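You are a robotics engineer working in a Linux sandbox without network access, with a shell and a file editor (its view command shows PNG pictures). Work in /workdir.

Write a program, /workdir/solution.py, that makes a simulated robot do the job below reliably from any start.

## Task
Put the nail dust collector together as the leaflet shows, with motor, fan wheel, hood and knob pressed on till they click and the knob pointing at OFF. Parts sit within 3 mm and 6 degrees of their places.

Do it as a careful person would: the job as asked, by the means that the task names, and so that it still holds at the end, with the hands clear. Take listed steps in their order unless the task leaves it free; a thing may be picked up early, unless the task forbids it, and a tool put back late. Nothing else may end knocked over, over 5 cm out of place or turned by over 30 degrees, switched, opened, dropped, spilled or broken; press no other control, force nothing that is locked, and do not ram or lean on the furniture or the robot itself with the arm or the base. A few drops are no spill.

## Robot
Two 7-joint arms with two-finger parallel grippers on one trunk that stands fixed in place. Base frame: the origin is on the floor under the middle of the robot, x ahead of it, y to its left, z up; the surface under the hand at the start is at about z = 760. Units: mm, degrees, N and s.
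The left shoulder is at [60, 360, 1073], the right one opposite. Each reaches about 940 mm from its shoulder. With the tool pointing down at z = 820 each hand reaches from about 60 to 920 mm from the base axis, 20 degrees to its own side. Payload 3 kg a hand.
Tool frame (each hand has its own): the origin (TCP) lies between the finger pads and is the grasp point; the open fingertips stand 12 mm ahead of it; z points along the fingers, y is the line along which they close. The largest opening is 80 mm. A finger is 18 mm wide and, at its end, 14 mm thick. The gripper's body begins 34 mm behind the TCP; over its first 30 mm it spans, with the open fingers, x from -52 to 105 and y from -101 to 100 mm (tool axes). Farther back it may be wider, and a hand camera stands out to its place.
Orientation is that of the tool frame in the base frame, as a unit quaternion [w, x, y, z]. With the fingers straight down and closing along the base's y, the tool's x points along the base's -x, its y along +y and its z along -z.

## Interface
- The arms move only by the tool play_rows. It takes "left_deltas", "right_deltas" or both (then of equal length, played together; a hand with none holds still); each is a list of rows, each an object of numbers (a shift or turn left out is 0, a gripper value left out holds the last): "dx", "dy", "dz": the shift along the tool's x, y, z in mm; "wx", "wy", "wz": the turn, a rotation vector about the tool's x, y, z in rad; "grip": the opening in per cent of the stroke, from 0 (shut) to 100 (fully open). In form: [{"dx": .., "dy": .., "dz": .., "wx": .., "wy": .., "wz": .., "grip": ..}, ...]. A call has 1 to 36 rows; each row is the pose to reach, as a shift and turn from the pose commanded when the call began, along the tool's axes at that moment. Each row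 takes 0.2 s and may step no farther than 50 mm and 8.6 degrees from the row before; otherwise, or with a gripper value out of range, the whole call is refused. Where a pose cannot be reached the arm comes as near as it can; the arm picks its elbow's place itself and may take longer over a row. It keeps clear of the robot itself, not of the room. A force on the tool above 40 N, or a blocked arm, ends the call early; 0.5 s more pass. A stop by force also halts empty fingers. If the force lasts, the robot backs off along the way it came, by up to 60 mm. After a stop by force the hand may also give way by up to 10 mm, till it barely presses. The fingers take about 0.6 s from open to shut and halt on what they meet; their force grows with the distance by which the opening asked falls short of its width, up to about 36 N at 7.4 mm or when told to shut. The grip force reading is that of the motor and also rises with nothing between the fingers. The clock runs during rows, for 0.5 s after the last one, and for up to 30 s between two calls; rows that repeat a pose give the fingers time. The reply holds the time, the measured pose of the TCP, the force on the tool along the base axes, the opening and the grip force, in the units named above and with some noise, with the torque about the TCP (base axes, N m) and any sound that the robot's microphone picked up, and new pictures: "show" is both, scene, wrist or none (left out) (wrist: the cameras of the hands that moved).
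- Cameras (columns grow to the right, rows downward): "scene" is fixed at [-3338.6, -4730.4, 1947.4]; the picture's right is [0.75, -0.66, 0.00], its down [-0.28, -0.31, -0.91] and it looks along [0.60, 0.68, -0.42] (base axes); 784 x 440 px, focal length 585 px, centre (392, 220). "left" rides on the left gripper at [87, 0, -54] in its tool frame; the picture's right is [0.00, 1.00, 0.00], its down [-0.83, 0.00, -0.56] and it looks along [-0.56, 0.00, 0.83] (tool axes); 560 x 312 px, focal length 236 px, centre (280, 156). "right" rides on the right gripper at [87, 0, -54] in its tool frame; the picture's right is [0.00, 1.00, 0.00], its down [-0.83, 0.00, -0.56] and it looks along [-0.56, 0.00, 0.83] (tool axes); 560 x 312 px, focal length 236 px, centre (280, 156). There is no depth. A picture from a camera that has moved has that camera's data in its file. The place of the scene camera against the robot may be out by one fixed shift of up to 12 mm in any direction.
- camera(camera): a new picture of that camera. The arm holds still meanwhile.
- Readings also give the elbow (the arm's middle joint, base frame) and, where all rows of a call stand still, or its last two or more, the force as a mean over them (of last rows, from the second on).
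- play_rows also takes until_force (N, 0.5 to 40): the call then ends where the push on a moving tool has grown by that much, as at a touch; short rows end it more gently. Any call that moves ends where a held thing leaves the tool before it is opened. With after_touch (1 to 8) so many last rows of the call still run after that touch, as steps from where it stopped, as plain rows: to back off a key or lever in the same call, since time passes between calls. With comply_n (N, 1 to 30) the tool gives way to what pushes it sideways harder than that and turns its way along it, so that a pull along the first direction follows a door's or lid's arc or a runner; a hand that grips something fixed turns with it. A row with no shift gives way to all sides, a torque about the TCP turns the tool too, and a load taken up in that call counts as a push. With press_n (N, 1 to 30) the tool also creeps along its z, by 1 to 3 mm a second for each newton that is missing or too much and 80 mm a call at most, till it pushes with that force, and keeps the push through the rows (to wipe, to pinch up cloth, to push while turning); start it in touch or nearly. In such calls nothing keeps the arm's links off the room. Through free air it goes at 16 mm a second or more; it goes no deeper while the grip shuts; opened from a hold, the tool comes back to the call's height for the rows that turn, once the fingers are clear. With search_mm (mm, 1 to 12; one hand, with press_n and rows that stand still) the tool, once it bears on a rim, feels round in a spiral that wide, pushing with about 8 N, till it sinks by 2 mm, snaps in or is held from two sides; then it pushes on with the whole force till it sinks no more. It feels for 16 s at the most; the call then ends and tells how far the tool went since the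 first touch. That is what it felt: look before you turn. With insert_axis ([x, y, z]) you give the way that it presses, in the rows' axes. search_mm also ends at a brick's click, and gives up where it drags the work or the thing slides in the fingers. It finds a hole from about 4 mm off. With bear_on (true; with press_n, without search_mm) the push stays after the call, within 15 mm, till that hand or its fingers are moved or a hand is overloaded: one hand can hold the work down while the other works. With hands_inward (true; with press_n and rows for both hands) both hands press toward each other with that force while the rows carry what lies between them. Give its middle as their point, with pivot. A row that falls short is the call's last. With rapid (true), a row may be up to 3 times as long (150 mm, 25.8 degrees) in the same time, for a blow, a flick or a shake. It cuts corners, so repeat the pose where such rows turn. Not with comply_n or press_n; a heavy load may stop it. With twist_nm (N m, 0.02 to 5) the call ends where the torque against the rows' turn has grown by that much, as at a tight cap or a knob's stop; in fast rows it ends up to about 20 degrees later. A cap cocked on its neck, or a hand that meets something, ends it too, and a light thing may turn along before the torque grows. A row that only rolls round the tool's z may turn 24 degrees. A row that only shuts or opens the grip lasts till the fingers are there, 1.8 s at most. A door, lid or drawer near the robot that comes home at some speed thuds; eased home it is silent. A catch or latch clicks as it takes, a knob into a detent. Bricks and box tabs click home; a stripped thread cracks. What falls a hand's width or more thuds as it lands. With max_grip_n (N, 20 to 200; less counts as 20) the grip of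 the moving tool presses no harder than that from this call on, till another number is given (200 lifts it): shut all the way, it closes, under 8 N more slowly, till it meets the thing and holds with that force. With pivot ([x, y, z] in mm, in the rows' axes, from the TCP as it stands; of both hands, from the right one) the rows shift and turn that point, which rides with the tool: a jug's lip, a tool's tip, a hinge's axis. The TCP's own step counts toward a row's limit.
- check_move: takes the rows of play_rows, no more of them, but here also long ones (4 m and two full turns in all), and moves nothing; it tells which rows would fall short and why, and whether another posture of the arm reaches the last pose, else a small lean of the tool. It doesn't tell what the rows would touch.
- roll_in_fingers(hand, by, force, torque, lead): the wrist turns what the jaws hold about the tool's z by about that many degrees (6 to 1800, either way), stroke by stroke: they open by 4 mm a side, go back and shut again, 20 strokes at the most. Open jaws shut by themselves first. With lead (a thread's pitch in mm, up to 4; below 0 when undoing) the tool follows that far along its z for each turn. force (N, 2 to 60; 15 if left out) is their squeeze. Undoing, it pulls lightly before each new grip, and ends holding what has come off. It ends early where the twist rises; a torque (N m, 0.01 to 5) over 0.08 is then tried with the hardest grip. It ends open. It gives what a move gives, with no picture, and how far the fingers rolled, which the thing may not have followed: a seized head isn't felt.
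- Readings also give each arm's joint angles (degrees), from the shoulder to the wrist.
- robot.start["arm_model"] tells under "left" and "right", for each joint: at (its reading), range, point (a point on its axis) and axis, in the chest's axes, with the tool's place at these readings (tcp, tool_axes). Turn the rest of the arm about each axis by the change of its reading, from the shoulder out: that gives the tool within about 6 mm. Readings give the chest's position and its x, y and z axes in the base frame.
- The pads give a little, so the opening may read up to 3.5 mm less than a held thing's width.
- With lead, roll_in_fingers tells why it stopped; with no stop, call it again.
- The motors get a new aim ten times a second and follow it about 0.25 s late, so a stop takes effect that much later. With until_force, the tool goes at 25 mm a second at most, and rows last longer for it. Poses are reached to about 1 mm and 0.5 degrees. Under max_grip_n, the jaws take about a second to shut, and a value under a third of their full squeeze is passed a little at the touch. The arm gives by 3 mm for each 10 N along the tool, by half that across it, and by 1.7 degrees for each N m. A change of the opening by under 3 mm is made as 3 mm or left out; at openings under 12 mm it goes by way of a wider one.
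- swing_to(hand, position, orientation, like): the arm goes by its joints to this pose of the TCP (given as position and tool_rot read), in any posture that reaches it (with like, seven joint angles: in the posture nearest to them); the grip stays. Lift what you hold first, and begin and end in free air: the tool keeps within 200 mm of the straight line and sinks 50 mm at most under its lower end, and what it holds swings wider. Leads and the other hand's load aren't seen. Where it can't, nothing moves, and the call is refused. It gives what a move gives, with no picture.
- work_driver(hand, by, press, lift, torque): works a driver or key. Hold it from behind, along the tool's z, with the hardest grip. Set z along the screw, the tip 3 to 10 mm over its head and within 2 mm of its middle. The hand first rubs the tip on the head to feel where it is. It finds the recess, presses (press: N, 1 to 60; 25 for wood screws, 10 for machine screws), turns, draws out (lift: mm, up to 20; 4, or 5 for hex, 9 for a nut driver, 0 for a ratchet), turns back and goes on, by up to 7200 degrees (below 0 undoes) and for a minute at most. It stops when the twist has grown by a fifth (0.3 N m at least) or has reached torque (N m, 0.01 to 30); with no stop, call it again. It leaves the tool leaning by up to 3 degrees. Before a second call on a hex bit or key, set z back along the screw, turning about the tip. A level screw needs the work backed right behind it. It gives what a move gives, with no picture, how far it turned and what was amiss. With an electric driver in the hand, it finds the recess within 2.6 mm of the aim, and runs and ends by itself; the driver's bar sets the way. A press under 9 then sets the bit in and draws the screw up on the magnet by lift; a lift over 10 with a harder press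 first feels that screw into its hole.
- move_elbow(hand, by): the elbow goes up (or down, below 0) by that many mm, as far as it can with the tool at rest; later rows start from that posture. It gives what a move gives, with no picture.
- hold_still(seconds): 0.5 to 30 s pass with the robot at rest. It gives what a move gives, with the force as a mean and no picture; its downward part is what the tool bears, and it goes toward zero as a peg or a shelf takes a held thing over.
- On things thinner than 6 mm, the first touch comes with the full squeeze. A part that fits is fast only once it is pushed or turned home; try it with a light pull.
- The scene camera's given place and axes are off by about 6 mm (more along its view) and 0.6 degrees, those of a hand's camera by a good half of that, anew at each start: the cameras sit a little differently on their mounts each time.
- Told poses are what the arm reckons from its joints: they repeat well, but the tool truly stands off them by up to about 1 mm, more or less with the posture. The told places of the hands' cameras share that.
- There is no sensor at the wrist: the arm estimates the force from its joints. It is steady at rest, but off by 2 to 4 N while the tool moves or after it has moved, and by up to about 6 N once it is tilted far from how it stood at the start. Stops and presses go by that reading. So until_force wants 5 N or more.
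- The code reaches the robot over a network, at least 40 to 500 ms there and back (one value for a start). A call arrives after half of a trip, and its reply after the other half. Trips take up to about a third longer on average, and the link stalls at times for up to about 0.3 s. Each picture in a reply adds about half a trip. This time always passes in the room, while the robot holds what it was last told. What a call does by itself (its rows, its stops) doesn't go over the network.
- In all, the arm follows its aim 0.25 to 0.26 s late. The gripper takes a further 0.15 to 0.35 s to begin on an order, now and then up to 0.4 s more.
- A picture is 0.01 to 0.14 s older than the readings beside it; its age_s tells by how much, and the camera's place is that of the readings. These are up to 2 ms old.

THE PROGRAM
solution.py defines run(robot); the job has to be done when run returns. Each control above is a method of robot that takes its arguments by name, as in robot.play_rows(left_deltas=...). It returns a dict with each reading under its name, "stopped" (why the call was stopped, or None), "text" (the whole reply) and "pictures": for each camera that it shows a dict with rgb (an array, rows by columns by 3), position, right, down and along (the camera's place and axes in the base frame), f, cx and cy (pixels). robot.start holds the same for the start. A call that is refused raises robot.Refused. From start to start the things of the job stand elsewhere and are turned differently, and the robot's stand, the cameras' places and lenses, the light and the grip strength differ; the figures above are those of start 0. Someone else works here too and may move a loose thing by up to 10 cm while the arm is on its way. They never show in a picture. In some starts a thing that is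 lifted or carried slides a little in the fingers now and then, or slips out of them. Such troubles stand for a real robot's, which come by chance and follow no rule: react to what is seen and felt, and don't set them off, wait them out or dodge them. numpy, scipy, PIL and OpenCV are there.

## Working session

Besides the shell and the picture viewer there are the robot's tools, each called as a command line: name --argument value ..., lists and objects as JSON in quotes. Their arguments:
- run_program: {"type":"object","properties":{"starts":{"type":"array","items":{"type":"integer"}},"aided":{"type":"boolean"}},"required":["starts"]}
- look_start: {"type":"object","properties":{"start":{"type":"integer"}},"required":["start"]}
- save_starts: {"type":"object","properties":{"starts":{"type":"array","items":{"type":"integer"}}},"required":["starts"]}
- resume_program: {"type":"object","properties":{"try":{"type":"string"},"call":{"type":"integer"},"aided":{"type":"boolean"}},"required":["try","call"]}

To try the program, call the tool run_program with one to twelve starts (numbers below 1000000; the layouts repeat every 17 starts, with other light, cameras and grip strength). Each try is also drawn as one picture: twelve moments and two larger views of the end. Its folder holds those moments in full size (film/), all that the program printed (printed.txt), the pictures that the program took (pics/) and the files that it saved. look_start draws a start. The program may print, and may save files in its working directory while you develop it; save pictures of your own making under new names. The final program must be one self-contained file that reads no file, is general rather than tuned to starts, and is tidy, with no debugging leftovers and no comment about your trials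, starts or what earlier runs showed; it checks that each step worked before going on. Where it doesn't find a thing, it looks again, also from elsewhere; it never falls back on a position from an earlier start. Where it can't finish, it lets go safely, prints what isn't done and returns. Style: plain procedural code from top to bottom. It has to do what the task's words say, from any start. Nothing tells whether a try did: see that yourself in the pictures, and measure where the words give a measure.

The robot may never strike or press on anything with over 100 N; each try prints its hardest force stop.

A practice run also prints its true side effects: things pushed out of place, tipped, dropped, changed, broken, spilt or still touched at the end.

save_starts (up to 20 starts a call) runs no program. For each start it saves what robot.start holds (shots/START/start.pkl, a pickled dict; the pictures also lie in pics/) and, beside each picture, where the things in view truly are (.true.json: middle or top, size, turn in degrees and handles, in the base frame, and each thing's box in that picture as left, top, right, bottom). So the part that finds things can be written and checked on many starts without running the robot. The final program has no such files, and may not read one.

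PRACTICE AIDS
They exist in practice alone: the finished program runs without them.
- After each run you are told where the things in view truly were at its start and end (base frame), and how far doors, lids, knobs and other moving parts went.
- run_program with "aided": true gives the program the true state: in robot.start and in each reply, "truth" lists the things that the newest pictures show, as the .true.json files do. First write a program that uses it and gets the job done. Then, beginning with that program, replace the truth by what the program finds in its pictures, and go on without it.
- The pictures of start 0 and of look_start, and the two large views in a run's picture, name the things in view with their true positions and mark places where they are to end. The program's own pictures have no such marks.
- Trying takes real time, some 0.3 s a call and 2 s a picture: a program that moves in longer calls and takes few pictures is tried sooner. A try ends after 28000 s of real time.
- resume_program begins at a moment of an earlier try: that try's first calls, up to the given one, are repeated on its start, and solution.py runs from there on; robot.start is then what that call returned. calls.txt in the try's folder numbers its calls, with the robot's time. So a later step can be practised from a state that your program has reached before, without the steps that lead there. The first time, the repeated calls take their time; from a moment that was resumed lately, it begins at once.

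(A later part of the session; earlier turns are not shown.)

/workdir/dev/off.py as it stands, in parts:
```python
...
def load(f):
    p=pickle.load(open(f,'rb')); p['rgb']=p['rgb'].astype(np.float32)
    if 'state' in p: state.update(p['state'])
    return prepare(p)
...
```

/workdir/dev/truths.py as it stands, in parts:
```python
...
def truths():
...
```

```bash
cd /workdir && cat > dev/lg.sh <<'EOF'
#!/bin/sh
# lg.sh run [from-pattern] [lines]: the log without plain moves
grep -v '^ *>' runs/$1/log.txt | sed 's/stopped in row \([0-9]*\).*the force on the tool changed.*/UF\1/; s/0,/,/g; s/0)/)/g; s/ 0\.[0-9]s$//' | awk '/play_/ && !/STOP|HEARD|short|slid/ {next} /settled/ {next} {print}' | awk '{l[NR]=$0} END{for(i=1;i<=NR;i++){ if(l[i] ~ /^      fit/ && l[i-1] ~ /^      fit/) continue; print l[i]}}' | sed -n "/${2:-.}/,\$p" | cut -c1-190 | head -${3:-400}
EOF
chmod +x dev/lg.sh; dev/lg.sh 015_start0 '#109'
```

```text
      #109 pic32 left [678., -34.9, 873.2, -5.9, -1.5, -76.9] q [22., 44., 12., 85., -6., 48., -43.0]
      fit (pic32) moved [0., -0., 0.1, -0.1, -0., -0.0] [0.85]
    < look_at_held pic32 held [0.5, 0., 17.6, 0., 5.9, -90.0] ERR [0.3, -0.2, 0.1, 0.0]
    fit (pic32) moved [0.1, -0.3, -0.1, -0., 0., -0.1] [0.56]
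  < line_up [677.9, -36.1, 814.4, 0., 0., 13.1] [677.9, -36.1, 760.8, 0., 0., 13.1] ERR [-0.2, -1.2, 0.8, 0.1]
  < lower_into_seat True [-0.1, 0.2, 53.4, 0.1, 0., 0.2]
  < let_go None
< bring_to_seat True 1.4s
  #117 pic33 left [678.1, -37., 950.7, 0.2, -0.1, 4.8] q [35., 40., -3., 77., 2., 63., 36.0]
  #119 pic34 left [677.9, -36.1, 950.2, 0.1, -0.1, -95.4] q [22., 41., 14., 77., -11., 63., -57.0]
  fit (pic33, pic34) moved [0.3, 0.1, 0.3, -0.3, 0.3, -0.1] [0.81, 0.9]
< in_place True
===== filter 1 after call 119
  < plan_move {cost:0.52, hand:right, grip:[0., 0., 26.5, -0., 0., 90.0], tip:[0., 0., 0., -0., 0., 0.0], spot:None}
    #122 pic35 right [644.3, -395.1, 900.9, -0., 0., 61.7] q [-28., 21., 25., 119., -13., 42., -56.0]
    #124 pic36 right [644.7, -395.1, 900.6, -0.1, 0., -37.9] q [-13., 20., 10., 119., -5., 41., 38.0]
    < sight True [644.7, -395., 766.2, -0.3, 0.2, 0.3] ERR [0.7, 1.1, 0.2, 0.3]
  < measure None [644.7, -395., 766.2, -0., 0., 0.4] ERR [0.7, 1., 0.2, 0.4]
  < plan_move {cost:0.02, hand:right, grip:[0., 0., 26.5, -0., 0., 90.0], tip:[0., 0., 0., -0., 0., 0.0], spot:None}
    #127 pic37 right [644.6, -394.5, 814.8, 0.2, 0., 90.6] q [-29., 33., 25., 118., -24., 34., -78.0]
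    fit (pic37) moved [-0., 0.2, 0., 0., -0., -0.1] [0.79]
  < pick_up True
      #133 pic38 right [645.2, -44.6, 882.6, 0.1, 0.1, 103.1] q [-1., 38., 34., 100., -26., 50., -59.0]
      fit (pic38) moved [-0., 0.1, -0., -0., -0., 0.5] [0.65]
    < look_at_held pic38 held [-0.1, 0., 26.3, 0., 0., 89.5] ERR [0.1, 1.6, 0.3, -0.4]
    fit (pic38) moved [-0.5, 2.4, 0.2, 0., -0., -0.1] [0.89]
      #135 pic39 right [644.4, -41.6, 882.4, 0.2, 0., 102.6] q [-0., 38., 33., 99., -26., 50., -58.0]
      fit (pic39) moved [-0., 0.1, 0., -0., -0., 0.2] [0.6]
    < look_at_held pic39 held [-0.3, -0., 26.3, -0., 0.1, 89.3] ERR [-0.6, 1.7, 0.1, 0.3]
    fit (pic39) moved [0.1, -0.1, 0.1, 0., -0., 0.1] [0.9]
  < line_up [644.5, -41.5, 817.7, 0., 0., 13.1] [677.6, -33.8, 761.1, 0., 0., 13.1] ERR [-0.5, 1.1, 1.1, 0.1]
  < lower_into_seat True [-32.9, -0.3, 55.8, 0.1, -0., -0.1]
  < let_go None
< bring_to_seat True 1.4s
  #143 pic40 right [644.3, -41.7, 950.9, -0.1, 0., -8.8] q [15., 28., 15., 99., -9., 54., 43.0]
  #145 pic41 right [644.6, -41.2, 951.2, -0.1, -0.1, 91.3] q [1., 32., 33., 98., -20., 56., -51.0]
  fit (pic4, pic41) moved [-0.2, -0.2, 0.5, 0.2, 0.2, -0.2] [0.79, 0.85]
< in_place True
===== filter 2 after call 145
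  < plan_move {cost:1.9, hand:right, grip:[0., 1.3, 27.4, -6., 0., -90.0], tip:[0., 0., 0., -0., 0., 0.0], spot:None}
    #147 pic42 right [757.3, -398., 898.9, 0.4, 0.2, 62.3] q [-19., 39., 19., 90., -14., 54., -58.0]
    #149 pic43 right [756., -398.9, 900.6, -0.1, -0.3, -37.8] q [-5., 36., 2., 92., -2., 52., 36.0]
    < sight True [756.2, -398.2, 766.5, -0.1, 0., 65.4] ERR [0.2, 0.8, 0.5, 0.4]
  < measure None [756.2, -398.2, 766.5, -0., 0., 65.4] ERR [0.2, 0.8, 0.5, 0.4]
  < plan_move {cost:1.9, hand:right, grip:[0., 1.3, 27.4, -6., 0., -90.0], tip:[0., 0., 0., -0., 0., 0.0], spot:None}
    #152 pic44 right [754.5, -397.7, 815.7, -2.7, -5.4, -24.9] q [-5., 43., 2., 96., -7., 36., 27.0]
    fit (pic44) moved [0.2, -0., -0., 0., 0., -0.2] [0.73]
  < pick_up True
      #158 pic45 right [711.9, -27.3, 884.1, 5.8, 1.1, 102.8] q [1., 49., 33., 81., -23., 55., -66.0]
      fit (pic45) moved [-0.1, -0.2, -0., -0., 0., -0.4] [0.57]
    < look_at_held pic45 held [0.6, -0., 28.8, 0.2, 5.7, -89.7] ERR [-0.6, 2., -0.6, 0.5]
    fit (pic45) moved [0.2, -0.3, -0., 0., 0., 0.0] [0.67]
      #160 pic46 right [711.2, -29.1, 884.5, 5.7, 1.9, 103.8] q [1., 49., 33., 81., -22., 56., -67.0]
      fit (pic46) moved [0.1, -0.3, -0., -0., 0., -0.0] [0.63]
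    < look_at_held pic46 held [0.9, -0., 28.8, 0.2, 5.7, -89.6] ERR [-0.5, 1.9, -0.3, 0.5]
    fit (pic46) moved [-0.1, -0.1, -0.1, 0., 0., -0.0] [0.66]
  < line_up [710.8, -26.5, 817.5, 0., 0., -166.9] [677.7, -34.2, 760.9, 0., 0., 13.1] ERR [-0.4, 0.7, 0.9, 0.1]
  < lower_into_seat True [34.1, -0.1, 55.9, 0.1, -0.2, -179.7]
  < let_go None
< bring_to_seat True 1.3s
  #168 pic47 right [711., -26.1, 950.6, -0., -0.2, -10.1] q [18., 40., 13., 78., -10., 62., 42.0]
  #170 pic48 right [710.8, -26.6, 950.9, -0.1, 0.4, 90.3] q [7., 44., 29., 77., -21., 65., -53.0]
  fit (pic47, pic48) moved [-0.8, -0.1, 0.7, 0.6, 0.6, 0.0] [0.66, 0.8]
< in_place True
===== hood after call 170
  < plan_move {cost:0.03, hand:right, grip:[0., -40., 33., -0., 0., 0.0], tip:[0., 0., 0., -0., 0., 0.0], spot:None}
    #172 pic49 right [728., -234.4, 903.1, 0.2, -0., 74.7] q [-11., 36., 25., 96., -19., 52., -53.0]
    #174 pic50 right [729.2, -234.7, 903.6, -0., 0., -25.4] q [5., 34., 7., 96., -5., 51., 39.0]
    < sight True [729.1, -234.1, 766.7, 0., 0.1, -0.4] ERR [0.2, 1.9, 0.2, -0.4]
  < measure None [729.1, -234.1, 766.7, 0., 0., -0.4] ERR [0.1, 1.9, 0.2, -0.4] 1.0s
  < plan_move {cost:0.03, hand:right, grip:[0., -40., 33., -0., 0., 0.0], tip:[0., 0., 0., -0., 0., 0.0], spot:None}
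    #177 pic51 right [728.9, -274.8, 821.2, -0.1, -0.1, -0.6] q [-1., 41., 9., 97., -9., 42., 13.0]
    fit (pic51) moved [-0.1, -0.3, -0., -0., 0., 0.1] [0.83]
  < pick_up True
      #184 pic52 right [686.2, -73., 889.1, 0., -0.1, 13.2] q [11., 37., 16., 94., -12., 51., 19.0]
      fit (pic52) moved [0.1, 0.3, 0.1, 0.1, 0.1, -0.3] [0.83]
    < look_at_held pic52 held [-0.2, 40.2, 33.1, -0.1, 0.1, 0.3] ERR [0.3, 1.2, 0.5, -0.1]
    fit (pic52) moved [-0.6, 0.2, 0., 0., -0., -0.0] [0.97]
  < line_up [677.1, -34., 827., 0., 0., 13.1] [677.1, -34., 761., 0., 0., 13.1] ERR [0.1, 0.8, 1., 0.1]
    #186 t=387.4 play_ r n=11 until_force=6 p (686.4, -73.2, 861.2) F (0.1, 1.1, 0.5) w 27.40 STOP UF11
  < lower_into_seat True [0.1, -0., 67.1, 0.1, -0.1, 0.2]
  < let_go None
< bring_to_seat True 1.4s
  #192 pic53 right [677.1, -33.2, 950.6, 0.1, -0.1, -9.1] q [17., 34., 13., 89., -8., 58., 42.0]
  #194 pic54 right [677.7, -34.6, 950.4, -0., 0.3, 90.6] q [5., 37., 29., 88., -19., 60., -52.0]
  fit (pic53, pic54) moved [-0.2, -0.3, -0.3, 0.1, -0., 0.1] [0.84, 0.87]
< in_place True
  #197 t=405.8 play_ r n=8 until_force=6 p (677.3, -33.8, 859.0) F (0.0, -0.3, 1.5) w 0.00 STOP UF8
    #201 t=411.6 play_ r n=4 p (676.8, -33.8, 857.8) F (-4.6, -2.5, 20.5) w 0.00 HEARD snap : snap
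  < push None
< press_home None
===== knob after call 203
  < plan_move {cost:9.74, hand:left, grip:[-3.7, 3.1, 22.6, -15.4, -18.4, -40.0], tip:[0., 0., 0., -0., 0., 0.0], spot:None}
    #206 pic55 left [641.7, 242.7, 900.6, -0., 0., -75.3] q [20., 21., -9., 118., 4., 42., -67.0]
    #208 pic56 left [641.6, 243.5, 900.7, -0.2, -0., 24.5] q [35., 22., -24., 118., 14., 42., 26.0]
    < sight True [642., 243., 766.6, 0.2, 0.2, -4.3] ERR [0., -0., -0.2, -0.3]
  < measure None [642., 243., 766.5, 0., 0., -3.8] ERR [0., -0., -0.3, 0.2]
  < plan_move {cost:9.37, hand:left, grip:[-3.7, 3.1, 22.6, -15.4, -18.4, -40.0], tip:[0., 0., 0., -0., 0., 0.0], spot:None}
    #210 pic57 left [659.7, 103.5, 999.9, 0.3, 0., 14.1] q [41., 23., -20., 99., 9., 59., 32.0]
    #212 pic58 left [659.6, 104.8, 1001., -0., 0.2, -86.3] q [29., 22., -7., 100., 3., 59., -65.0]
  < free_spots <(1785, 4, 4)>
  < plan_move {cost:8.84, hand:left, grip:[0., 0., 20., -0., 0., -40.0], tip:[0., 0., 0., -0., 0., 0.0], spot:[619.6, 148.5, 766.7, -0., 0., -8.0]}
    #215 pic59 left [642.6, 242.5, 808., -0.2, 0.1, -43.8] q [24., 32., -13., 117., 13., 32., -41.0]
    fit (pic59) moved [-0., -0.1, 0., -0., 0., 0.4] [0.98]
  < pick_up True
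      #222 pic60 left [619.7, 148.5, 811.4, -0.3, -0.1, -48.3] q [31., 32., -10., 116., 10., 32., -35.0]
      fit (pic6) moved [0.6, -0.6, 0., -0., -0., 0.2] [0.64]
    < look_at_held pic60 held [1.5, -0.1, 18.5, 0.1, 1., -40.2] ERR [-0.2, 0.4, 1.1, 0.9]
    #224 t=456.2 play_ l n=11 until_force=6 p (620.7, 147.1, 786.7) F (-0.6, 0.0, 1.7) w 26.80 STOP UF7
    < let_go None
  < set_down None
< bring_to_seat False 2.2s
  < plan_move {cost:5.34, hand:right, grip:[-3.7, 0., 22.2, -0., -18., 180.0], tip:[0., 0., 0., -0., 0., 0.0], spot:None}
    #231 pic61 right [611.4, 139.7, 900.8, 0., -0.2, 104.3] q [22., 50., 29., 74., -25., 62., -50.0]
    #233 pic62 right [610.7, 140.1, 901.1, 0.1, 0.5, 4.2] q [34., 46., 12., 75., -9., 60., 42.0]
    < sight True [619.8, 149., 766.5, 0.1, -0.6, -7.6] ERR [-0.3, 1., -0.3, 0.4]
  < measure None [619.7, 149., 766.5, -0., -0., -7.8] ERR [-0.3, 1., -0.3, 0.2]
  < plan_move {cost:4.84, hand:right, grip:[-3.7, 0., 22.2, -0., -18., 180.0], tip:[0., 0., 0., -0., 0., 0.0], spot:None}
    #236 pic63 right [616.3, 149.4, 809.8, -2.6, -18.2, 172.2] q [25., 56., 26., 80., -51., 46., -97.0]
    fit (pic63) moved [-0.2, -0.2, 0., 0., -0., -0.5] [0.92]
  < pick_up True
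      #243 pic64 right [771.2, -28.1, 877.8, 4.2, -17.5, -166.7] q [0., 54., 34., 79., -45., 42., -144.0]
      fit (pic64) moved [0.4, -0.1, 0.1, -0., -0., 0.1] [0.95]
    < look_at_held pic64 held [-3., 0.2, 22.8, -0., -18., 179.9] ERR [0.3, 0.7, 0.4, 0.4]
    fit (pic64) moved [0.1, -0.6, 0., -0., 0., 0.2] [0.74]
  < line_up [774.3, -28.1, 827., 0., 0., 13.4] [677.2, -34.7, 761., 0., 0., 13.4] ERR [0.1, 0.3, 1., 0.4]
      #249 t=508.1 play_ r n=4 p (770.0, -28.8, 849.5) F (-6.1, -4.5, 20.1) w 26.20 HEARD snap : snap
    < push None
  < lower_into_seat True [96., -16.1, 65.9, 0.1, -0.2, -0.0]
  < let_go None
< bring_to_seat True 1.0s
  #256 pic65 right [722., -50.3, 950.8, -0.1, 0.1, -11.7] q [21., 40., 5., 78., -4., 62., 39.0]
  #258 pic66 right [721.8, -50.1, 950.6, -0., 0., 88.1] q [9., 42., 22., 78., -16., 63., -55.0]
  fit (pic65, pic66) moved [0.2, 0.5, -0.6, -0., 0., 0.2] [0.98, 1.0]
< in_place True
```

run_program --starts '[3,5,12,13]' --aided true

```text
start 3: the program ran to its end; ended at 401 s after 189 calls; force stops 0; side effects: none; picture: runs/016_start3/film.png
truly, at the start (base frame, mm): dust collector housing middle [665.0, 269.0, 806.0], turned -169.0 degrees; fan guard middle [580.0, 587.0, 787.0], turned 85.0 degrees; filter cassette middle [714.0, -141.0, 785.0], turned -16.0 degrees; filter cassette middle [822.0, -109.0, 785.0], turned 13.0 degrees; fan motor middle [597.0, 374.0, 791.0], turned 29.0 degrees; fan wheel middle [684.0, 427.0, 784.0], turned -75.0 degrees; grille hood middle [811.0, 103.0, 790.0], turned -63.0 degrees; speed knob middle [570.0, 457.0, 782.0], turned 15.0 degrees; teal parts board middle [625.0, 492.0, 774.0], turned -75.0 degrees; practice nail middle [823.0, 508.0, 779.0], turned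 -71.0 degrees; practice nail middle [801.0, 590.0, 779.0], turned -72.0 degrees; practice nail middle [844.0, 426.0, 779.0], turned -77.0 degrees
truly, at the end (base frame, mm): dust collector housing middle [664.0, 269.0, 806.0], turned -169.0 degrees; fan guard middle [686.0, 273.0, 829.0], turned 11.0 degrees; filter cassette middle [720.0, 279.0, 836.0], turned 11.0 degrees; filter cassette middle [822.0, -109.0, 785.0], turned 13.0 degrees; fan wheel middle [686.0, 273.0, 809.0], turned -81.0 degrees; grille hood middle [811.0, 103.0, 790.0], turned -63.0 degrees
Fitted the motor.
Fitted the wheel.
Fitted the guard.
Fitted the filter 1.
Stopped: no grip gets the filter 2 to its place. Not fitted: filter 2, hood, knob.
calls [189, 56] cpu 53

start 5: the program ran to its end; ended at 157 s after 52 calls; force stops 0; side effects: none; picture: runs/016_start5/film.png
truly, at the start (base frame, mm): dust collector housing middle [756.0, -81.0, 790.0], turned -102.0 degrees; fan guard middle [799.0, 287.0, 765.0], turned 70.0 degrees; filter cassette middle [605.0, -428.0, 769.0], turned -99.0 degrees; filter cassette middle [702.0, -454.0, 769.0], turned -16.0 degrees; fan motor middle [747.0, 95.0, 775.0], turned -104.0 degrees; fan wheel middle [844.0, 108.0, 768.0], turned 127.0 degrees; grille hood middle [695.0, -287.0, 775.0], turned 113.0 degrees; speed knob middle [763.0, 168.0, 766.0], turned -14.0 degrees; teal parts board middle [828.0, 172.0, 758.0], turned -104.0 degrees; blue parts board middle [685.0, -358.0, 755.0], turned -106.0 degrees
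truly, at the end (base frame, mm): dust collector housing middle [756.0, -81.0, 790.0], turned -102.0 degrees; fan guard middle [799.0, 287.0, 765.0], turned 70.0 degrees; filter cassette middle [605.0, -428.0, 769.0], turned -99.0 degrees; filter cassette middle [702.0, -454.0, 769.0], turned -16.0 degrees; fan motor middle [747.0, 95.0, 775.0], turned -104.0 degrees; fan wheel middle [844.0, 108.0, 768.0], turned 127.0 degrees; grille hood middle [695.0, -287.0, 775.0], turned 113.0 degrees; speed knob middle [763.0, 168.0, 766.0], turned -14.0 degrees
Stopped: no grip gets the motor to its place. Not fitted: motor, wheel, guard, filter 1, filter 2, hood, knob.
calls [52, 23] cpu 46

start 12: the program ran to its end; ended at 358 s after 145 calls; force stops 0; side effects: none; picture: runs/016_start12/film.png
truly, at the start (base frame, mm): dust collector housing middle [749.0, -113.0, 800.0], turned -6.0 degrees; fan guard middle [879.0, 222.0, 780.0], turned -11.0 degrees; filter cassette middle [610.0, -480.0, 779.0], turned 27.0 degrees; filter cassette middle [738.0, -505.0, 779.0], turned -162.0 degrees; fan motor middle [742.0, 44.0, 785.0], turned 69.0 degrees; fan wheel middle [832.0, 32.0, 779.0], turned -106.0 degrees; grille hood middle [703.0, -319.0, 786.0], turned -52.0 degrees; speed knob middle [750.0, 116.0, 777.0], turned -16.0 degrees; blue parts board middle [696.0, -394.0, 765.0], turned -104.0 degrees
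truly, at the end (base frame, mm): dust collector housing middle [815.0, -121.0, 800.0], turned -6.0 degrees; fan guard middle [879.0, 222.0, 780.0], turned -11.0 degrees; filter cassette middle [610.0, -480.0, 779.0], turned 27.0 degrees; filter cassette middle [738.0, -505.0, 779.0], turned -162.0 degrees; fan motor middle [794.0, -118.0, 787.0], turned 66.0 degrees; fan wheel middle [832.0, 32.0, 779.0], turned -106.0 degrees; grille hood middle [703.0, -319.0, 786.0], turned -52.0 degrees; speed knob middle [750.0, 116.0, 777.0], turned -16.0 degrees
Fitted the motor.
Stopped: no grip gets the wheel to its place. Not fitted: wheel, guard, filter 1, filter 2, hood, knob.
calls [145, 46] cpu 54

start 13: the program ran to its end; ended at 345 s after 154 calls; force stops 1, the hardest at 40 N; side effects: none; picture: runs/016_start13/film.png
truly, at the start (base frame, mm): dust collector housing middle [782.0, -14.0, 800.0], turned -94.0 degrees; fan guard middle [831.0, 336.0, 783.0], turned 127.0 degrees; filter cassette middle [672.0, -357.0, 779.0], turned 64.0 degrees; filter cassette middle [825.0, -370.0, 779.0], turned -42.0 degrees; fan motor middle [739.0, 144.0, 785.0], turned 12.0 degrees; fan wheel middle [835.0, 172.0, 779.0], turned -91.0 degrees; grille hood middle [731.0, -205.0, 786.0], turned 80.0 degrees; speed knob middle [734.0, 231.0, 776.0], turned -1.0 degrees; blue parts board middle [746.0, -279.0, 765.0], turned -96.0 degrees; teal parts board middle [796.0, 251.0, 769.0], turned -91.0 degrees
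truly, at the end (base frame, mm): dust collector housing middle [782.0, -14.0, 800.0], turned -94.0 degrees; fan guard middle [783.0, 8.0, 824.0], turned 86.0 degrees; filter cassette middle [672.0, -357.0, 779.0], turned 64.0 degrees; filter cassette middle [825.0, -370.0, 779.0], turned -42.0 degrees; fan wheel middle [783.0, 8.0, 803.0], turned -95.0 degrees; grille hood middle [731.0, -205.0, 786.0], turned 80.0 degrees; speed knob middle [734.0, 231.0, 776.0], turned -1.0 degrees
truly, parts that move: acetone pump slides from 0 (shut) to 8 (open) mm: -0 at the start, -0 to -0 on the way, -0 at the end; pink curing lamp sixty second button slides from 0 (shut) to 3 (open) mm: -0 at the start, -0 to -0 on the way, -0 at the end; pink curing lamp thirty second button slides from 0 (shut) to 3 (open) mm: -0 at the start, -0 to -0 on the way, -0 at the end
Fitted the motor.
Fitted the wheel.
Fitted the guard.
Stopped: no grip gets the filter 1 to its place. Not fitted: filter 1, filter 2, hood, knob.
calls [154, 43] cpu 47
```

```bash
cd /workdir && dev/lg.sh 016_start5 'calibrate' 60 | grep -v pic; echo; dev/lg.sh 016_start3 '===== filter 1' 80
```

```text
< sight True [761.1, -58.6, 752.2, 0., -0., -101.5] ERR [0.8, 1.3, 0.2, 0.5] 6.8s
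< sight True [746.7, 95.6, 757.9, 0.7, -0.3, -0.2] ERR [-0.4, 0.4, -0.1, 0.0] 2.4s
< sight True [844.2, 108.9, 758., 0.2, 0.4, 0.9] ERR [0.2, 0.8, 0.5, 0.0]
< sight True [799.5, 287.8, 756.7, -0.1, 0.4, 69.9] ERR [0.5, 0.8, -0.8, -0.1] 6.5s
< sight True [605.7, -427., 758.1, 0.4, -0.1, 80.7] ERR [0.6, 0.9, 0.1, -0.3] 4.1s
< sight True [702.5, -453.7, 758.5, 0.4, 0.5, -16.2] ERR [0.6, 0.2, 0.5, -0.2] 4.0s
< sight True [695.3, -285.8, 758.2, -0.1, -0., 113.1] ERR [0.3, 1.2, 0.7, 0.1] 3.7s
< sight True [763.6, 168.3, 757.9, -0.1, -0.1, -14.1] ERR [0.6, 0.3, 0.1, -0.1] 3.0s
< sight True [867.3, 380.5, 751.4, -0., 0., -101.5] ERR None
===== motor after call 43
  < plan_move {cost:inf, hand:left, grip:[-4.9, 0., 37.6, -0., -24., 0.0], tip:[0., 0., 0., -0., 0., 0.0], spot:None}
    < sight True [747.2, 95.2, 757.1, 0.2, -0.2, -0.2] ERR [0.2, 0.1, -0.9, 0.0]
  < measure None [747.1, 95.1, 757.1, 0., -0., -0.3] ERR [0.1, 0.1, -0.9, 0.0]
  < plan_move {cost:inf, hand:left, grip:[-4.9, 0., 37.6, -0., -24., 0.0], tip:[0., 0., 0., -0., 0., 0.0], spot:None}
  < free_spots <(9, 4, 4)>
  < plan_move {cost:inf, hand:left, grip:[-4.9, 0., 37.6, -0., -24., 0.0], tip:[0., 0., 0., -0., 0., 0.0], spot:None}

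===== filter 1 after call 131
  < plan_move {cost:inf, hand:left, grip:[-0., -34.9, 29.1, 24., -0., 90.0], tip:[0., 0., 0., -0., 0., 0.0], spot:None}
    #134 pic41 right [713.5, -142.6, 906.6, -0., -0.2, 82.1] q [-30., 61., 67., 90., -58., 70., -34.0]
    #136 pic42 right [714.6, -142., 907.5, 0.2, 0.3, -18.1] q [-25., 52., 57., 90., -47., 65., 61.0]
    < sight True [713.8, -141.7, 774.2, 0.1, -0.1, 164.2] ERR [-0.2, -0.7, 0.2, 0.2]
  < measure None [713.8, -141.7, 774.2, 0., -0., -15.8] ERR [-0.2, -0.7, 0.2, 0.2]
  < plan_move {cost:inf, hand:left, grip:[-0., -34.9, 29.1, 24., -0., 90.0], tip:[0., 0., 0., -0., 0., 0.0], spot:None}
    #138 pic43 right [660.9, 42.9, 1006.5, -0., 0., -4.0] q [-5., 52., 60., 75., -44., 78., 58.0]
    #140 pic44 right [661.3, 42.2, 1007.1, 0., -0.2, 96.5] q [-9., 59., 72., 74., -56., 83., -38.0]
  < free_spots <(232, 4, 4)>
  < plan_move {cost:4.0, hand:right, grip:[0., 0., 26.5, -0., 0., 90.0], tip:[0., 0., 0., -0., 0., 0.0], spot:[673.5, -2.5, 773.3, -0., 0., 0.0]}
    #143 pic45 right [714.3, -142.3, 823.1, -0.1, 0.1, 74.3] q [-28., 67., 62., 89., -64., 65., -25.0]
    fit (pic45) moved [-0.1, 0.2, 0., 0., -0., 0.1] [0.66]
  < pick_up True
      #149 pic46 right [672.9, -2.1, 825., 0.2, 0., 90.2] q [-13., 70., 63., 83., -65., 68., -30.0]
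      fit (pic46) moved [0.1, 0.1, -0., 0.1, -0., 0.1] [0.56]
    < look_at_held pic46 held [-0.4, -0.1, 26.5, -0.5, -0.7, 89.9] ERR [0.1, 0.2, 0.5, 0.3]
    #151 t=316.4 play_ r n=12 until_force=6 p (673.9, -2.7, 800.6) F (-0.8, -0.1, 3.7) w 51.10 STOP UF9
    < let_go None
  < set_down None
< bring_to_seat False 2.2s
  < plan_move {cost:0.69, hand:left, grip:[0., 0., 26.5, -0., 0., -90.0], tip:[0., 0., 0., -0., 0., 0.0], spot:None}
    #157 pic47 left [674.8, -1.9, 908.2, -0., 0., -93.2] q [12., 42., 23., 85., -18., 57., -53.0]
    #159 pic48 left [674.2, -2.8, 907.6, -0., 0.2, 6.8] q [26., 39., 5., 86., -4., 56., 39.0]
    < sight True [672.8, -2.8, 773.1, 0.4, 0.2, 179.7] ERR [-1.2, -0.8, -0.9, -0.3]
  < measure None [672.8, -2.9, 773.1, 0., 0., -0.3] ERR [-1.2, -0.9, -0.9, -0.3]
  < plan_move {cost:0.0, hand:left, grip:[0., 0., 26.5, -0., 0., -90.0], tip:[0., 0., 0., -0., 0., 0.0], spot:None}
    #162 pic49 left [673.1, -3.1, 821.2, 0.1, -0.2, -90.4] q [14., 49., 21., 86., -21., 49., -48.0]
    fit (pic49) moved [-0.1, -0.3, -0., 0., 0., -0.3] [0.81]
  < pick_up True
      #168 pic50 left [719.2, 278.8, 889.2, 0.1, 0.1, -79.3] q [-9., 34., 18., 100., -14., 48., -64.0]
      fit (pic5) moved [0.3, -0.4, -0., 0.1, 0., -0.2] [0.62]
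    < look_at_held pic50 held [-0.7, 0.1, 26.8, 0.4, 0.5, -89.9] ERR [-0.5, -0.9, -0.6, -0.4]
    fit (pic5) moved [0.4, -0.3, -0.1, 0., -0., -0.3] [0.96]
  < line_up [719.1, 278.6, 823.9, 0., -0., 10.5] [685.7, 272.4, 767.3, 0., -0., -169.5] ERR [-0.4, -0.5, -0.7, -0.5]
  < lower_into_seat True [-34., 0.8, 56.7, -0.1, -0.1, -179.9]
  < let_go None
< bring_to_seat True 1.1s
  #176 pic51 left [719.3, 278.2, 957.3, 0.1, -0.2, 28.6] q [6., 26., 1., 99., -1., 54., 36.0]
  #178 pic52 left [719.5, 278.7, 956.9, 0.3, -0.1, -71.1] q [-9., 28., 18., 99., -11., 55., -58.0]
  fit (pic51, pic52) moved [-0.1, 0.6, -0.2, 0.5, 0.1, 0.2] [0.57, 0.79]
< in_place True
===== filter 2 after call 178
  < plan_move {cost:inf, hand:left, grip:[-0., -34.9, 29.1, 24., -0., 90.0], tip:[0., 0., 0., -0., 0., 0.0], spot:None}
    #182 pic53 right [755.3, -131.3, 908.7, -0., 0., 82.0] q [-23., 67., 68., 76., -61., 76., -38.0]
    #184 pic54 right [754.1, -131.4, 907.3, -0., -0.1, -18.1] q [-20., 61., 59., 77., -52., 71., 60.0]
    < sight True [822.8, -109.3, 774.2, 0.2, -0.2, 13.2] ERR [0.8, -0.4, 0.2, 0.2]
  < measure None [822.7, -109.4, 774.3, 0., -0., -166.9] ERR [0.7, -0.4, 0.3, 0.1]
  < plan_move {cost:inf, hand:left, grip:[-0., -34.9, 29.1, 24., -0., 90.0], tip:[0., 0., 0., -0., 0., 0.0], spot:None}
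    #186 pic55 right [668.8, 32.2, 1007.4, 0.2, -0., -5.0] q [-8., 56., 66., 74., -50., 80., 60.0]
    #188 pic56 right [668.2, 31.2, 1006.8, -0.1, -0.2, 95.7] q [-11., 62., 75., 74., -59., 85., -38.0]
  < free_spots <(392, 4, 4)>
  < plan_move {cost:inf, hand:left, grip:[-0., -34.9, 29.1, 24., -0., 90.0], tip:[0., 0., 0., -0., 0., 0.0], spot:None}
```

```bash
cd /workdir && dev/lg.sh 016_start12 '===== motor' 120 | grep -v ' pic[0-9]* [lr]' ; echo; dev/lg.sh 016_start13 '===== motor' 120 | grep -v ' pic[0-9]* [lr]'
```

```text
===== motor after call 49
  < plan_move {cost:12.97, hand:right, grip:[-3.2, -1.9, 37.2, 9., -15.6, 30.0], tip:[0., 0., 0., -0., 0., 0.0], spot:None}
    < sight True [742., 43.8, 768.3, 0.1, -0.8, 0.0] ERR [-0.2, -0.3, 0.3, -0.0]
  < measure None [741.7, 43.8, 768.4, 0., -0., 0.2] ERR [-0.3, -0.2, 0.4, -0.0]
  < plan_move {cost:14.36, hand:right, grip:[-3.2, -1.9, 37.2, 9., -15.6, 30.0], tip:[0., 0., 0., -0., 0., 0.0], spot:None}
  < free_spots <(14, 4, 4)>
  < plan_move {cost:9.92, hand:left, grip:[-2.2, 1.2, 36.6, -6., -10.4, -30.0], tip:[0., 0., 0., -0., 0., 0.0], spot:[708.5, 24.1, 768.6, -0., 0., 0.0]}
    fit (pic26) moved [0.7, -0.2, -0., 0., 0., 0.0] [0.86]
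  < pick_up True
      fit (pic27) moved [0.6, -0.7, 0.2, -0., 0., 0.0] [0.81]
    < look_at_held pic27 held [4.5, -0.3, 36.7, 0., 12., -30.0] ERR [0., -0.4, 0.3, -0.0]
    #69 t=198.7 play_ l n=12 until_force=6 p (705.7, 26.5, 805.3) F (0.4, 1.4, -0.1) w 5.20 STOP UF10
    < let_go None
  < set_down None
< bring_to_seat False 2.3s
  < plan_move {cost:4.29, hand:right, grip:[-1.1, -0.6, 35.9, 3., -5.2, 30.0], tip:[0., 0., 0., -0., 0., 0.0], spot:None}
    < sight True [708.1, 25.2, 767.8, 0.4, -2., 0.2] ERR [-0.5, 0.1, -0.2, -0.0]
  < measure None [707.4, 25., 768., 0., -0., 0.0] ERR [-0.6, 0., -0., 0.0]
  < plan_move {cost:3.43, hand:right, grip:[-0.6, -1.1, 35.9, 5.2, -3., 60.0], tip:[0., 0., 0., -0., 0., 0.0], spot:None}
    fit (pic3) moved [0.6, 0.3, -0., -0., 0., 0.0] [0.86]
  < pick_up True
      fit (pic31) moved [0.5, 0.6, 0.1, -0., 0., -0.0] [0.81]
    < look_at_held pic31 held [0.7, -0., 35.6, 0., 6., 60.0] ERR [0.3, 0.4, -0.4, 0.0]
    fit (pic31) moved [0.5, -0.6, 0.1, 0., -0., -0.2] [0.3]
      < sight True [793.5, -118.7, 762.8, 0., 0., -5.8] ERR [-0.1, 0.1, 0.8, 0.2]
      < sight True [793.5, -118.7, 762.7, 0., 0., -5.9] ERR [-0.1, 0.1, 0.7, 0.1]
    < measure None [793.5, -118.7, 762.7, 0., 0., -5.9] ERR [-0.1, 0.1, 0.7, 0.1] 2.4s
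  < line_up None [793.5, -118.7, 762.7, 0., 0., -5.9] ERR [-0.1, 0.1, 0.7, 0.1] 2.6s
      fit (pic36) moved [0., -0., -0., -0., 0., 0.0] [0.83]
    < look_at_held pic36 held [0.7, -0.1, 35.6, 0., 6., 60.0] ERR [1.1, 0.9, -0., -0.0]
    #100 t=264.2 play_ r n=11 until_force=6 p (705.6, 22.4, 803.4) F (0.3, 0.6, 2.0) w 5.20 STOP UF9
    < let_go None
  < set_down None
< bring_to_seat False 4.2s
  < plan_move {cost:3.34, hand:right, grip:[-3.7, 0., 37.2, -0., -18., 0.0], tip:[0., 0., 0., -0., 0., 0.0], spot:None}
    < sight True [707., 24.5, 768.6, 0.7, -2.2, -0.2] ERR [0.3, 0.3, 0.5, 0.0]
  < measure None [706.2, 24.1, 768.9, 0., -0., -0.1] ERR [0.2, 0.1, 0.9, 0.0]
  < plan_move {cost:3.34, hand:right, grip:[-3.7, 0., 37.2, -0., -18., 0.0], tip:[0., 0., 0., -0., 0., 0.0], spot:None}
    fit (pic39) moved [0.5, 0.2, -0., -0., 0., -0.0] [0.75]
  < pick_up True
      fit (pic4) moved [0.4, 0.1, 0.1, 0., -0., -0.0] [0.75]
    < look_at_held pic40 held [7.7, 0.1, 37.2, -0., 18., 0.0] ERR [-0.2, -0.3, 0.2, 0.0]
    fit (pic4) moved [0.3, -0.1, -0.2, -0., 0., 0.1] [0.87]
  < line_up [793.8, -118.8, 770.2, -0., 0., -5.8] [793.8, -118.8, 762.6, -0., 0., -5.8] ERR [0.2, 0.1, 0.6, 0.2]
    #120 t=301.4 play_ r n=7 until_force=6 p (790.2, -118.5, 809.7) F (-1.4, 0.6, 1.6) w 5.20 STOP UF6
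      #125 t=309.0 play_ r n=4 p (789.7, -118.3, 808.3) F (-5.9, -1.2, 22.8) w 5.20 HEARD snap : snap
    < push None
  < lower_into_seat True [-0.2, 0.2, 8., 0.1, 0.1, 0.1]
  < let_go None
< bring_to_seat True 1.2s
  fit (pic41, pic42) moved [-0., -0., -0.4, -0.3, -0., -0.0] [0.67, 0.63]
< in_place True
===== wheel after call 134
  < plan_move {cost:inf, hand:left, grip:[-4.9, 0., 30.4, -0., -24., 0.0], tip:[0., 0., 0., -0., 0., 0.0], spot:None}
    < sight True [832.5, 31.6, 768.1, 0.1, 0.1, -0.7] ERR [0.5, -0.4, -0.4, -0.0]
  < measure None [832.5, 31.6, 768., 0., 0., -0.7] ERR [0.5, -0.4, -0.5, -0.0]
  < plan_move {cost:inf, hand:left, grip:[-4.9, 0., 30.4, -0., -24., 0.0], tip:[0., 0., 0., -0., 0., 0.0], spot:None}
  < free_spots <(1, 4, 4)>
  < plan_move {cost:inf, hand:left, grip:[-4.9, 0., 30.4, -0., -24., 0.0], tip:[0., 0., 0., -0., 0., 0.0], spot:None}

===== motor after call 33
  < plan_move {cost:5.76, hand:left, grip:[-2.4, 4.2, 37.6, -20.8, -12., -60.0], tip:[0., 0., 0., -0., 0., 0.0], spot:None}
    < sight True [739.2, 144.4, 767.7, -0.2, -0.9, -0.5] ERR [-0.1, 0.4, -0.3, -0.0]
  < measure None [738.8, 144.5, 767.8, -0., -0., -0.3] ERR [-0.2, 0.5, -0.2, -0.0]
  < plan_move {cost:5.76, hand:left, grip:[-2.4, 4.2, 37.6, -20.8, -12., -60.0], tip:[0., 0., 0., -0., 0., 0.0], spot:None}
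    fit (pic18) moved [0.2, -0.4, -0., 0., 0., 0.0] [0.73]
  < pick_up True
      fit (pic19) moved [0.5, -0.8, 0.4, -0., 0., 0.1] [0.74]
    < look_at_held pic19 held [10.1, 0.1, 37.7, -0.7, 27.6, -68.7] ERR [0.6, -1.4, -2.1, 0.0]
    fit (pic19) moved [0.5, -0.1, -0.1, 0., 0., -0.3] [0.76]
      fit (pic2) moved [-0.2, 0.2, -0.1, 0., -0., -0.0] [0.8]
    < look_at_held pic20 held [10.4, 0.2, 37.7, -0.8, 27.6, -68.6] ERR [1.6, -1.1, -1.9, 0.0]
    fit (pic2) moved [-0.5, 0., -0., 0., 0., 0.2] [0.76]
  < line_up [783.2, 7.9, 769.3, 0., 0., 40.8] [783.2, 7.9, 761.7, 0., 0., -94.2] ERR [-0.4, 0.5, -0.3, -0.2]
    #51 t=144.0 play_ l n=8 until_force=6 p (776.4, 11.9, 809.2) F (-0.5, -2.0, 3.8) w 5.10 STOP UF8
      #58 t=155.3 play_ l n=4 p (777.4, 12.0, 808.6) F (-0.3, 1.0, 1.5) w 5.20 STOP stopped in row 4 (left hand): the force on the tool passed its limit at 40 N (the readings are from after 
    < push None
  < lower_into_seat True [-0.3, 1.8, 8.8, 0.5, 0.3, 135.2]
  < let_go None
< bring_to_seat True 1.1s
  fit (pic21, pic22) moved [-1.3, 0.4, 0.7, 0.1, -0.2, -0.0] [0.75, 0.68]
< in_place True
  #69 t=178.6 play_ l n=8 until_force=6 p (777.9, 8.2, 817.0) F (-2.3, 1.2, 2.1) w 0.00 STOP UF8
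    #74 t=186.2 play_ l n=4 p (777.8, 8.0, 815.5) F (-7.5, 4.5, 21.7) w 0.00 HEARD snap : snap|stops so far: 1, the hardest at 4
  < push None
< press_home None
===== wheel after call 76
  < plan_move {cost:105.68, hand:left, grip:[-4.9, 0., 30.4, -0., -24., 0.0], tip:[0., 0., 0., -0., 0., 0.0], spot:None}
    < sight True [835.2, 172.4, 768., 0.2, 0.7, 1.4] ERR [0.3, 0.4, -0.5, -0.0]
  < measure None [835.3, 172.4, 767.9, 0., 0., 1.0] ERR [0.3, 0.4, -0.6, 0.0]
  < plan_move {cost:8.67, hand:left, grip:[-4.2, 2.4, 30.4, -12., -20.8, -30.0], tip:[0., 0., 0., -0., 0., 0.0], spot:None}
  < free_spots <(3, 4, 4)>
  < plan_move {cost:8.67, hand:left, grip:[-4.2, 2.4, 30.4, -12., -20.8, -30.0], tip:[0., 0., 0., -0., 0., 0.0], spot:None}
    fit (pic27) moved [0.1, -0.3, -0., 0., 0., -0.1] [0.67]
  < pick_up True
      fit (pic28) moved [-0.1, -0.2, 0., 0., -0., -0.0] [0.72]
    < look_at_held pic28 held [7.9, -0.3, 30., -0., 24., -30.0] ERR [0.1, 0.3, -0.1, 0.0]
    fit (pic28) moved [0.9, -0., 0.2, -0., 0., -0.4] [0.62]
  < line_up [784.1, 7.9, 791.9, 0., 0., -4.7] [784.1, 7.9, 761.9, 0., 0., -94.7] ERR [0.3, 0.5, -0.1, -0.7]
    #97 t=230.9 play_ l n=11 until_force=6 p (779.9, 10.3, 832.3) F (-0.9, 0.8, -1.4) w 20.40 STOP UF7
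      #105 t=243.1 play_ l n=4 p (779.0, 11.0, 822.4) F (-2.2, 1.4, 20.8) w 20.40 HEARD snap : snap|stops so far: 1, the hardest at 4
    < push None
  < lower_into_seat True [0.2, -1., 30., 0., -0.2, 90.0]
  < let_go None
< bring_to_seat True 1.0s
  fit (pic29, pic3) moved [0.2, 0.5, 0.6, 0.2, 0., 0.0] [0.7, 0.73]
< in_place True
===== guard after call 114
  < plan_move {cost:6.41, hand:left, grip:[0., 33.7, 18.7, -18., 0., -90.0], tip:[0., 0., 0., -0., 0., 0.0], spot:None}
    < sight True [830.4, 336.4, 774.5, 0.2, 0.8, 126.7] ERR [-0.5, 0.4, -1., -0.3]
  < measure None [830.4, 336.4, 774.5, 0., 0., 126.7] ERR [-0.6, 0.4, -1., -0.3]
  < plan_move {cost:6.41, hand:left, grip:[0., 33.7, 18.7, -18., 0., -90.0], tip:[0., 0., 0., -0., 0., 0.0], spot:None}
  < free_spots <(27, 4, 4)>
  < plan_move {cost:6.41, hand:left, grip:[0., 33.7, 18.7, -18., 0., -90.0], tip:[0., 0., 0., -0., 0., 0.0], spot:None}
    fit (pic35) moved [0.6, 0.3, 0., -0., -0., 0.1] [0.72]
  < pick_up True
      fit (pic36) moved [0.5, 0.3, 0.2, 0.1, 0., -0.2] [0.9]
    < look_at_held pic36 held [-27.3, 0.3, 28.4, -0.1, 18., -89.8] ERR [0.4, 0.5, -0.9, -0.4]
    fit (pic36) moved [-0.8, 0.3, 0.1, 0., 0., 0.5] [0.61]
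      fit (pic37) moved [-0.2, 0.1, -0., -0., 0., 0.1] [0.91]
    < look_at_held pic37 held [-27., 0.4, 28.3, -0.1, 18., -89.9] ERR [1.1, 0.9, -0.3, -0.4]
    fit (pic37) moved [-0.2, 0.1, -0.1, 0., 0., -0.0] [0.64]
  < line_up [783., 8.3, 815.5, 0., 0., 85.8] [783., 8.3, 761.9, 0., 0., -94.2] ERR [-0.5, 0.9, -0.1, -0.2]
  < lower_into_seat True [-0.5, 0.6, 54.2, 0.4, -0., -179.7]
  < let_go None
< bring_to_seat True 1.8s
  fit (pic38, pic39) moved [-0.3, -0.9, -1.1, 0.1, 0.5, 0.2] [0.97, 0.69]
< in_place True
===== filter 1 after call 144
  < plan_move {cost:inf, hand:left, grip:[-0., -34.9, 29.1, 24., -0., 90.0], tip:[0., 0., 0., -0., 0., 0.0], spot:None}
    < sight True [672., -356.9, 768., 0.1, 0.3, 64.2] ERR [0.1, 0., -0., 0.2]
  < measure None [672.1, -357., 768., 0., 0., 64.1] ERR [0.1, 0., -0., 0.1]
  < plan_move {cost:inf, hand:left, grip:[-0., -34.9, 29.1, 24., -0., 90.0], tip:[0., 0., 0., -0., 0., 0.0], spot:None}
  < free_spots <(3, 4, 4)>
  < plan_move {cost:inf, hand:left, grip:[-0., -34.9, 29.1, 24., -0., 90.0], tip:[0., 0., 0., -0., 0., 0.0], spot:None}
```

```bash
cd /workdir && python3 -c "
import pickle,numpy as np
np.set_printoptions(suppress=True,precision=1,linewidth=200)
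for n in (0,1,5,12,40):
    s=pickle.load(open(f'shots/{n}/start.pkl','rb'))
    print(s['chest position'],s['chest axes'],s['arm_model']['left']['point'][:2],s['arm_model']['right']['point'][:2])
print(s['arm_model'])
"
cat > /tmp/a.py <<'EOF'
import sys; sys.path.insert(0,'dev'); from truths import *
import collections
TT=truths(); D=collections.defaultdict(list)
job=('housing','fan','filter','hood','knob')
for s,T in TT.items():
    J=[t for k,t in T.items() if any(w in k for w in job)]
    for k,t in T.items():
        if not any(w in k for w in job) and J:
            j=min(J,key=lambda j:np.hypot(*(np.array(j['centre'])-t['centre'])[:2]))
            D[t['name']].append((round(np.hypot(*(np.array(j['centre'])-t['centre'])[:2])),s,j['name'],t.get('size')))
for k,v in D.items(): print(k,len(v),sorted(v)[:1],[x[0] for x in sorted(v)[1:6]])
EOF
python3 /tmp/a.py
```

```text
[0.0, -0.1, 1073.1] [[1.0, 0.0, 0.0], [0.0, 1.0, 0.0], [0.0, 0.0, 1.0]] [[60.0, 360.0, 0.0], [60.0, 360.0, 0.0]] [[60.0, -360.0, 0.0], [60.0, -360.0, 0.0]]
[-0.1, -0.0, 1073.1] [[1.0, -0.0003, 0.0], [0.0003, 1.0, 0.0], [0.0, 0.0, 1.0]] [[60.0, 360.0, 0.0], [60.0, 360.0, 0.0]] [[60.0, -360.0, 0.0], [60.0, -360.0, 0.0]]
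[-0.1, 0.2, 1072.9] [[1.0, 0.0, 0.0], [0.0, 1.0, 0.0], [0.0, 0.0, 1.0]] [[60.0, 360.0, 0.0], [60.0, 360.0, 0.0]] [[60.0, -360.0, 0.0], [60.0, -360.0, 0.0]]
[-0.0, -0.2, 1072.9] [[1.0, 0.0, 0.0], [0.0, 1.0, 0.0], [0.0, 0.0, 1.0]] [[60.0, 360.0, 0.0], [60.0, 360.0, 0.0]] [[60.0, -360.0, 0.0], [60.0, -360.0, 0.0]]
[0.2, -0.1, 1073.1] [[1.0, 0.0, 0.0], [0.0, 1.0, 0.0], [0.0, 0.0, 1.0]] [[60.0, 360.0, 0.0], [60.0, 360.0, 0.0]] [[60.0, -360.0, 0.0], [60.0, -360.0, 0.0]]
{'left': {'at': [14.71, -0.97, 5.27, 124.95, 0.1, 56.02, 19.92], 'range': [[-164.0, 164.0], [-99.0, 99.0], [-164.0, 164.0], [6.0, 174.0], [-164.0, 164.0], [-33.0, 179.0], [-209.0, 119.0]], 'point': [[60.0, 360.0, 0.0], [60.0, 360.0, 0.0], [54.8, 361.4, 316.0], [132.4, 333.2, 317.3], [475.0, 208.8, 171.1], [475.0, 208.8, 171.1], [557.7, 178.8, 64.1]], 'axis': [[0.0, 0.0, -1.0], [0.254, 0.9672, 0.0], [0.0163, -0.0043, -0.9999], [0.3417, 0.9398, 0.0015], [-0.7795, 0.2825, 0.559], [0.3408, 0.9401, 0.0], [0.0001, -0.0001, 1.0]], 'slides': [False, False, False, False, False, False, False], 'tcp': [557.7, 178.8, -35.9], 'tool_axes': [[-1.0, 0.0001, 0.0001], [0.0001, 1.0, 0.0001], [-0.0001, 0.0001, -1.0]]}, 'right': {'at': [3.35, -15.47, 3.8, 129.11, 1.08, 66.32, 6.6], 'range': [[-164.0, 164.0], [-99.0, 99.0], [-164.0, 164.0], [6.0, 174.0], [-164.0, 164.0], [-33.0, 179.0], [-209.0, 119.0]], 'point': [[60.0, -360.0, 0.0], [60.0, -360.0, 0.0], [-24.1, -364.9, 304.6], [54.7, -354.8, 326.5], [436.9, -309.2, 247.9], [436.9, -309.2, 247.9], [524.3, -299.2, 140.9]], 'axis': [[0.0, 0.0, 1.0], [-0.0585, 0.9983, 0.0], [-0.2663, -0.0156, 0.9638], [-0.1221, 0.9924, -0.0177], [0.9099, 0.1048, -0.4014], [-0.1146, 0.9934, -0.0004], [0.0004, -0.0004, -1.0]], 'slides': [False, False, False, False, False, False, False], 'tcp': [524.4, -299.2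, 40.9], 'tool_axes': [[-1.0, 0.0004, -0.0004], [0.0004, 1.0, -0.0004], [0.0004, -0.0004, -1.0]]}}
teal parts board 49 [(15, 1, 'speed knob', [270.0, 190.0, 13.0])] [15, 39, 39, 39, 57]
blue parts board 53 [(64, 42, 'grille hood', [290.0, 190.0, 6.0])] [65, 65, 69, 69, 69]
cotton pad 19 [(100, 38, 'filter cassette', None)] [100, 104, 110, 110, 130]
practice nail 52 [(94, 25, 'fan guard', [40.0, 40.0, 22.0])] [104, 104, 120, 123, 130]
gel brush 29 [(87, 71, 'grille hood', [140.0, 9.0, 9.0])] [145, 145, 145, 150, 158]
instrument tray 6 [(203, 15, 'filter cassette', [150.0, 120.0, 30.0])] [203, 215, 215, 230, 230]
pink gel pot 3 [(307, 10, 'fan wheel', [52.0, 52.0, 18.0])] [307, 307]
red polish pot 1 [(340, 10, 'grille hood', [52.0, 52.0, 18.0])] []
acetone pump 4 [(234, 34, 'filter cassette', None)] [242, 254, 257]
acetone dispenser 2 [(254, 26, 'filter cassette', [72.0, 72.0, 80.0])] [257]
white curing lamp plug 1 [(364, 32, 'filter cassette', [36.0, 40.0, 43.0])] []
```

```bash
cd /workdir && cat > dev/pm.py <<'EOF'
# pm.py out.png cols scale run:num ...   montage of saved pictures
import sys,pickle,cv2,numpy as np
out,cols,sc=sys.argv[1],int(sys.argv[2]),float(sys.argv[3]); ims=[]
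for a in sys.argv[4:]:
    r,ns=a.split(':')
    for n in ns.split(','):
        im=cv2.resize(pickle.load(open(f'/workdir/runs/{r}/p{int(n):03d}.pkl','rb'))['rgb'][:,:,::-1].copy(),None,fx=sc,fy=sc,interpolation=cv2.INTER_CUBIC)
        cv2.putText(im,f'{r}:{n}',(4,14),0,.5,(0,255,255),1); ims.append(im)
while len(ims)%cols: ims.append(0*ims[0])
cv2.imwrite(out,np.vstack([np.hstack(ims[i:i+cols]) for i in range(0,len(ims),cols)]))
EOF
python3 dev/pm.py out/m.png 2 1.4 016_start5:1,2 016_start12:1,2 016_start13:1,2 016_start3:1,2
```

```text
(no output)
```

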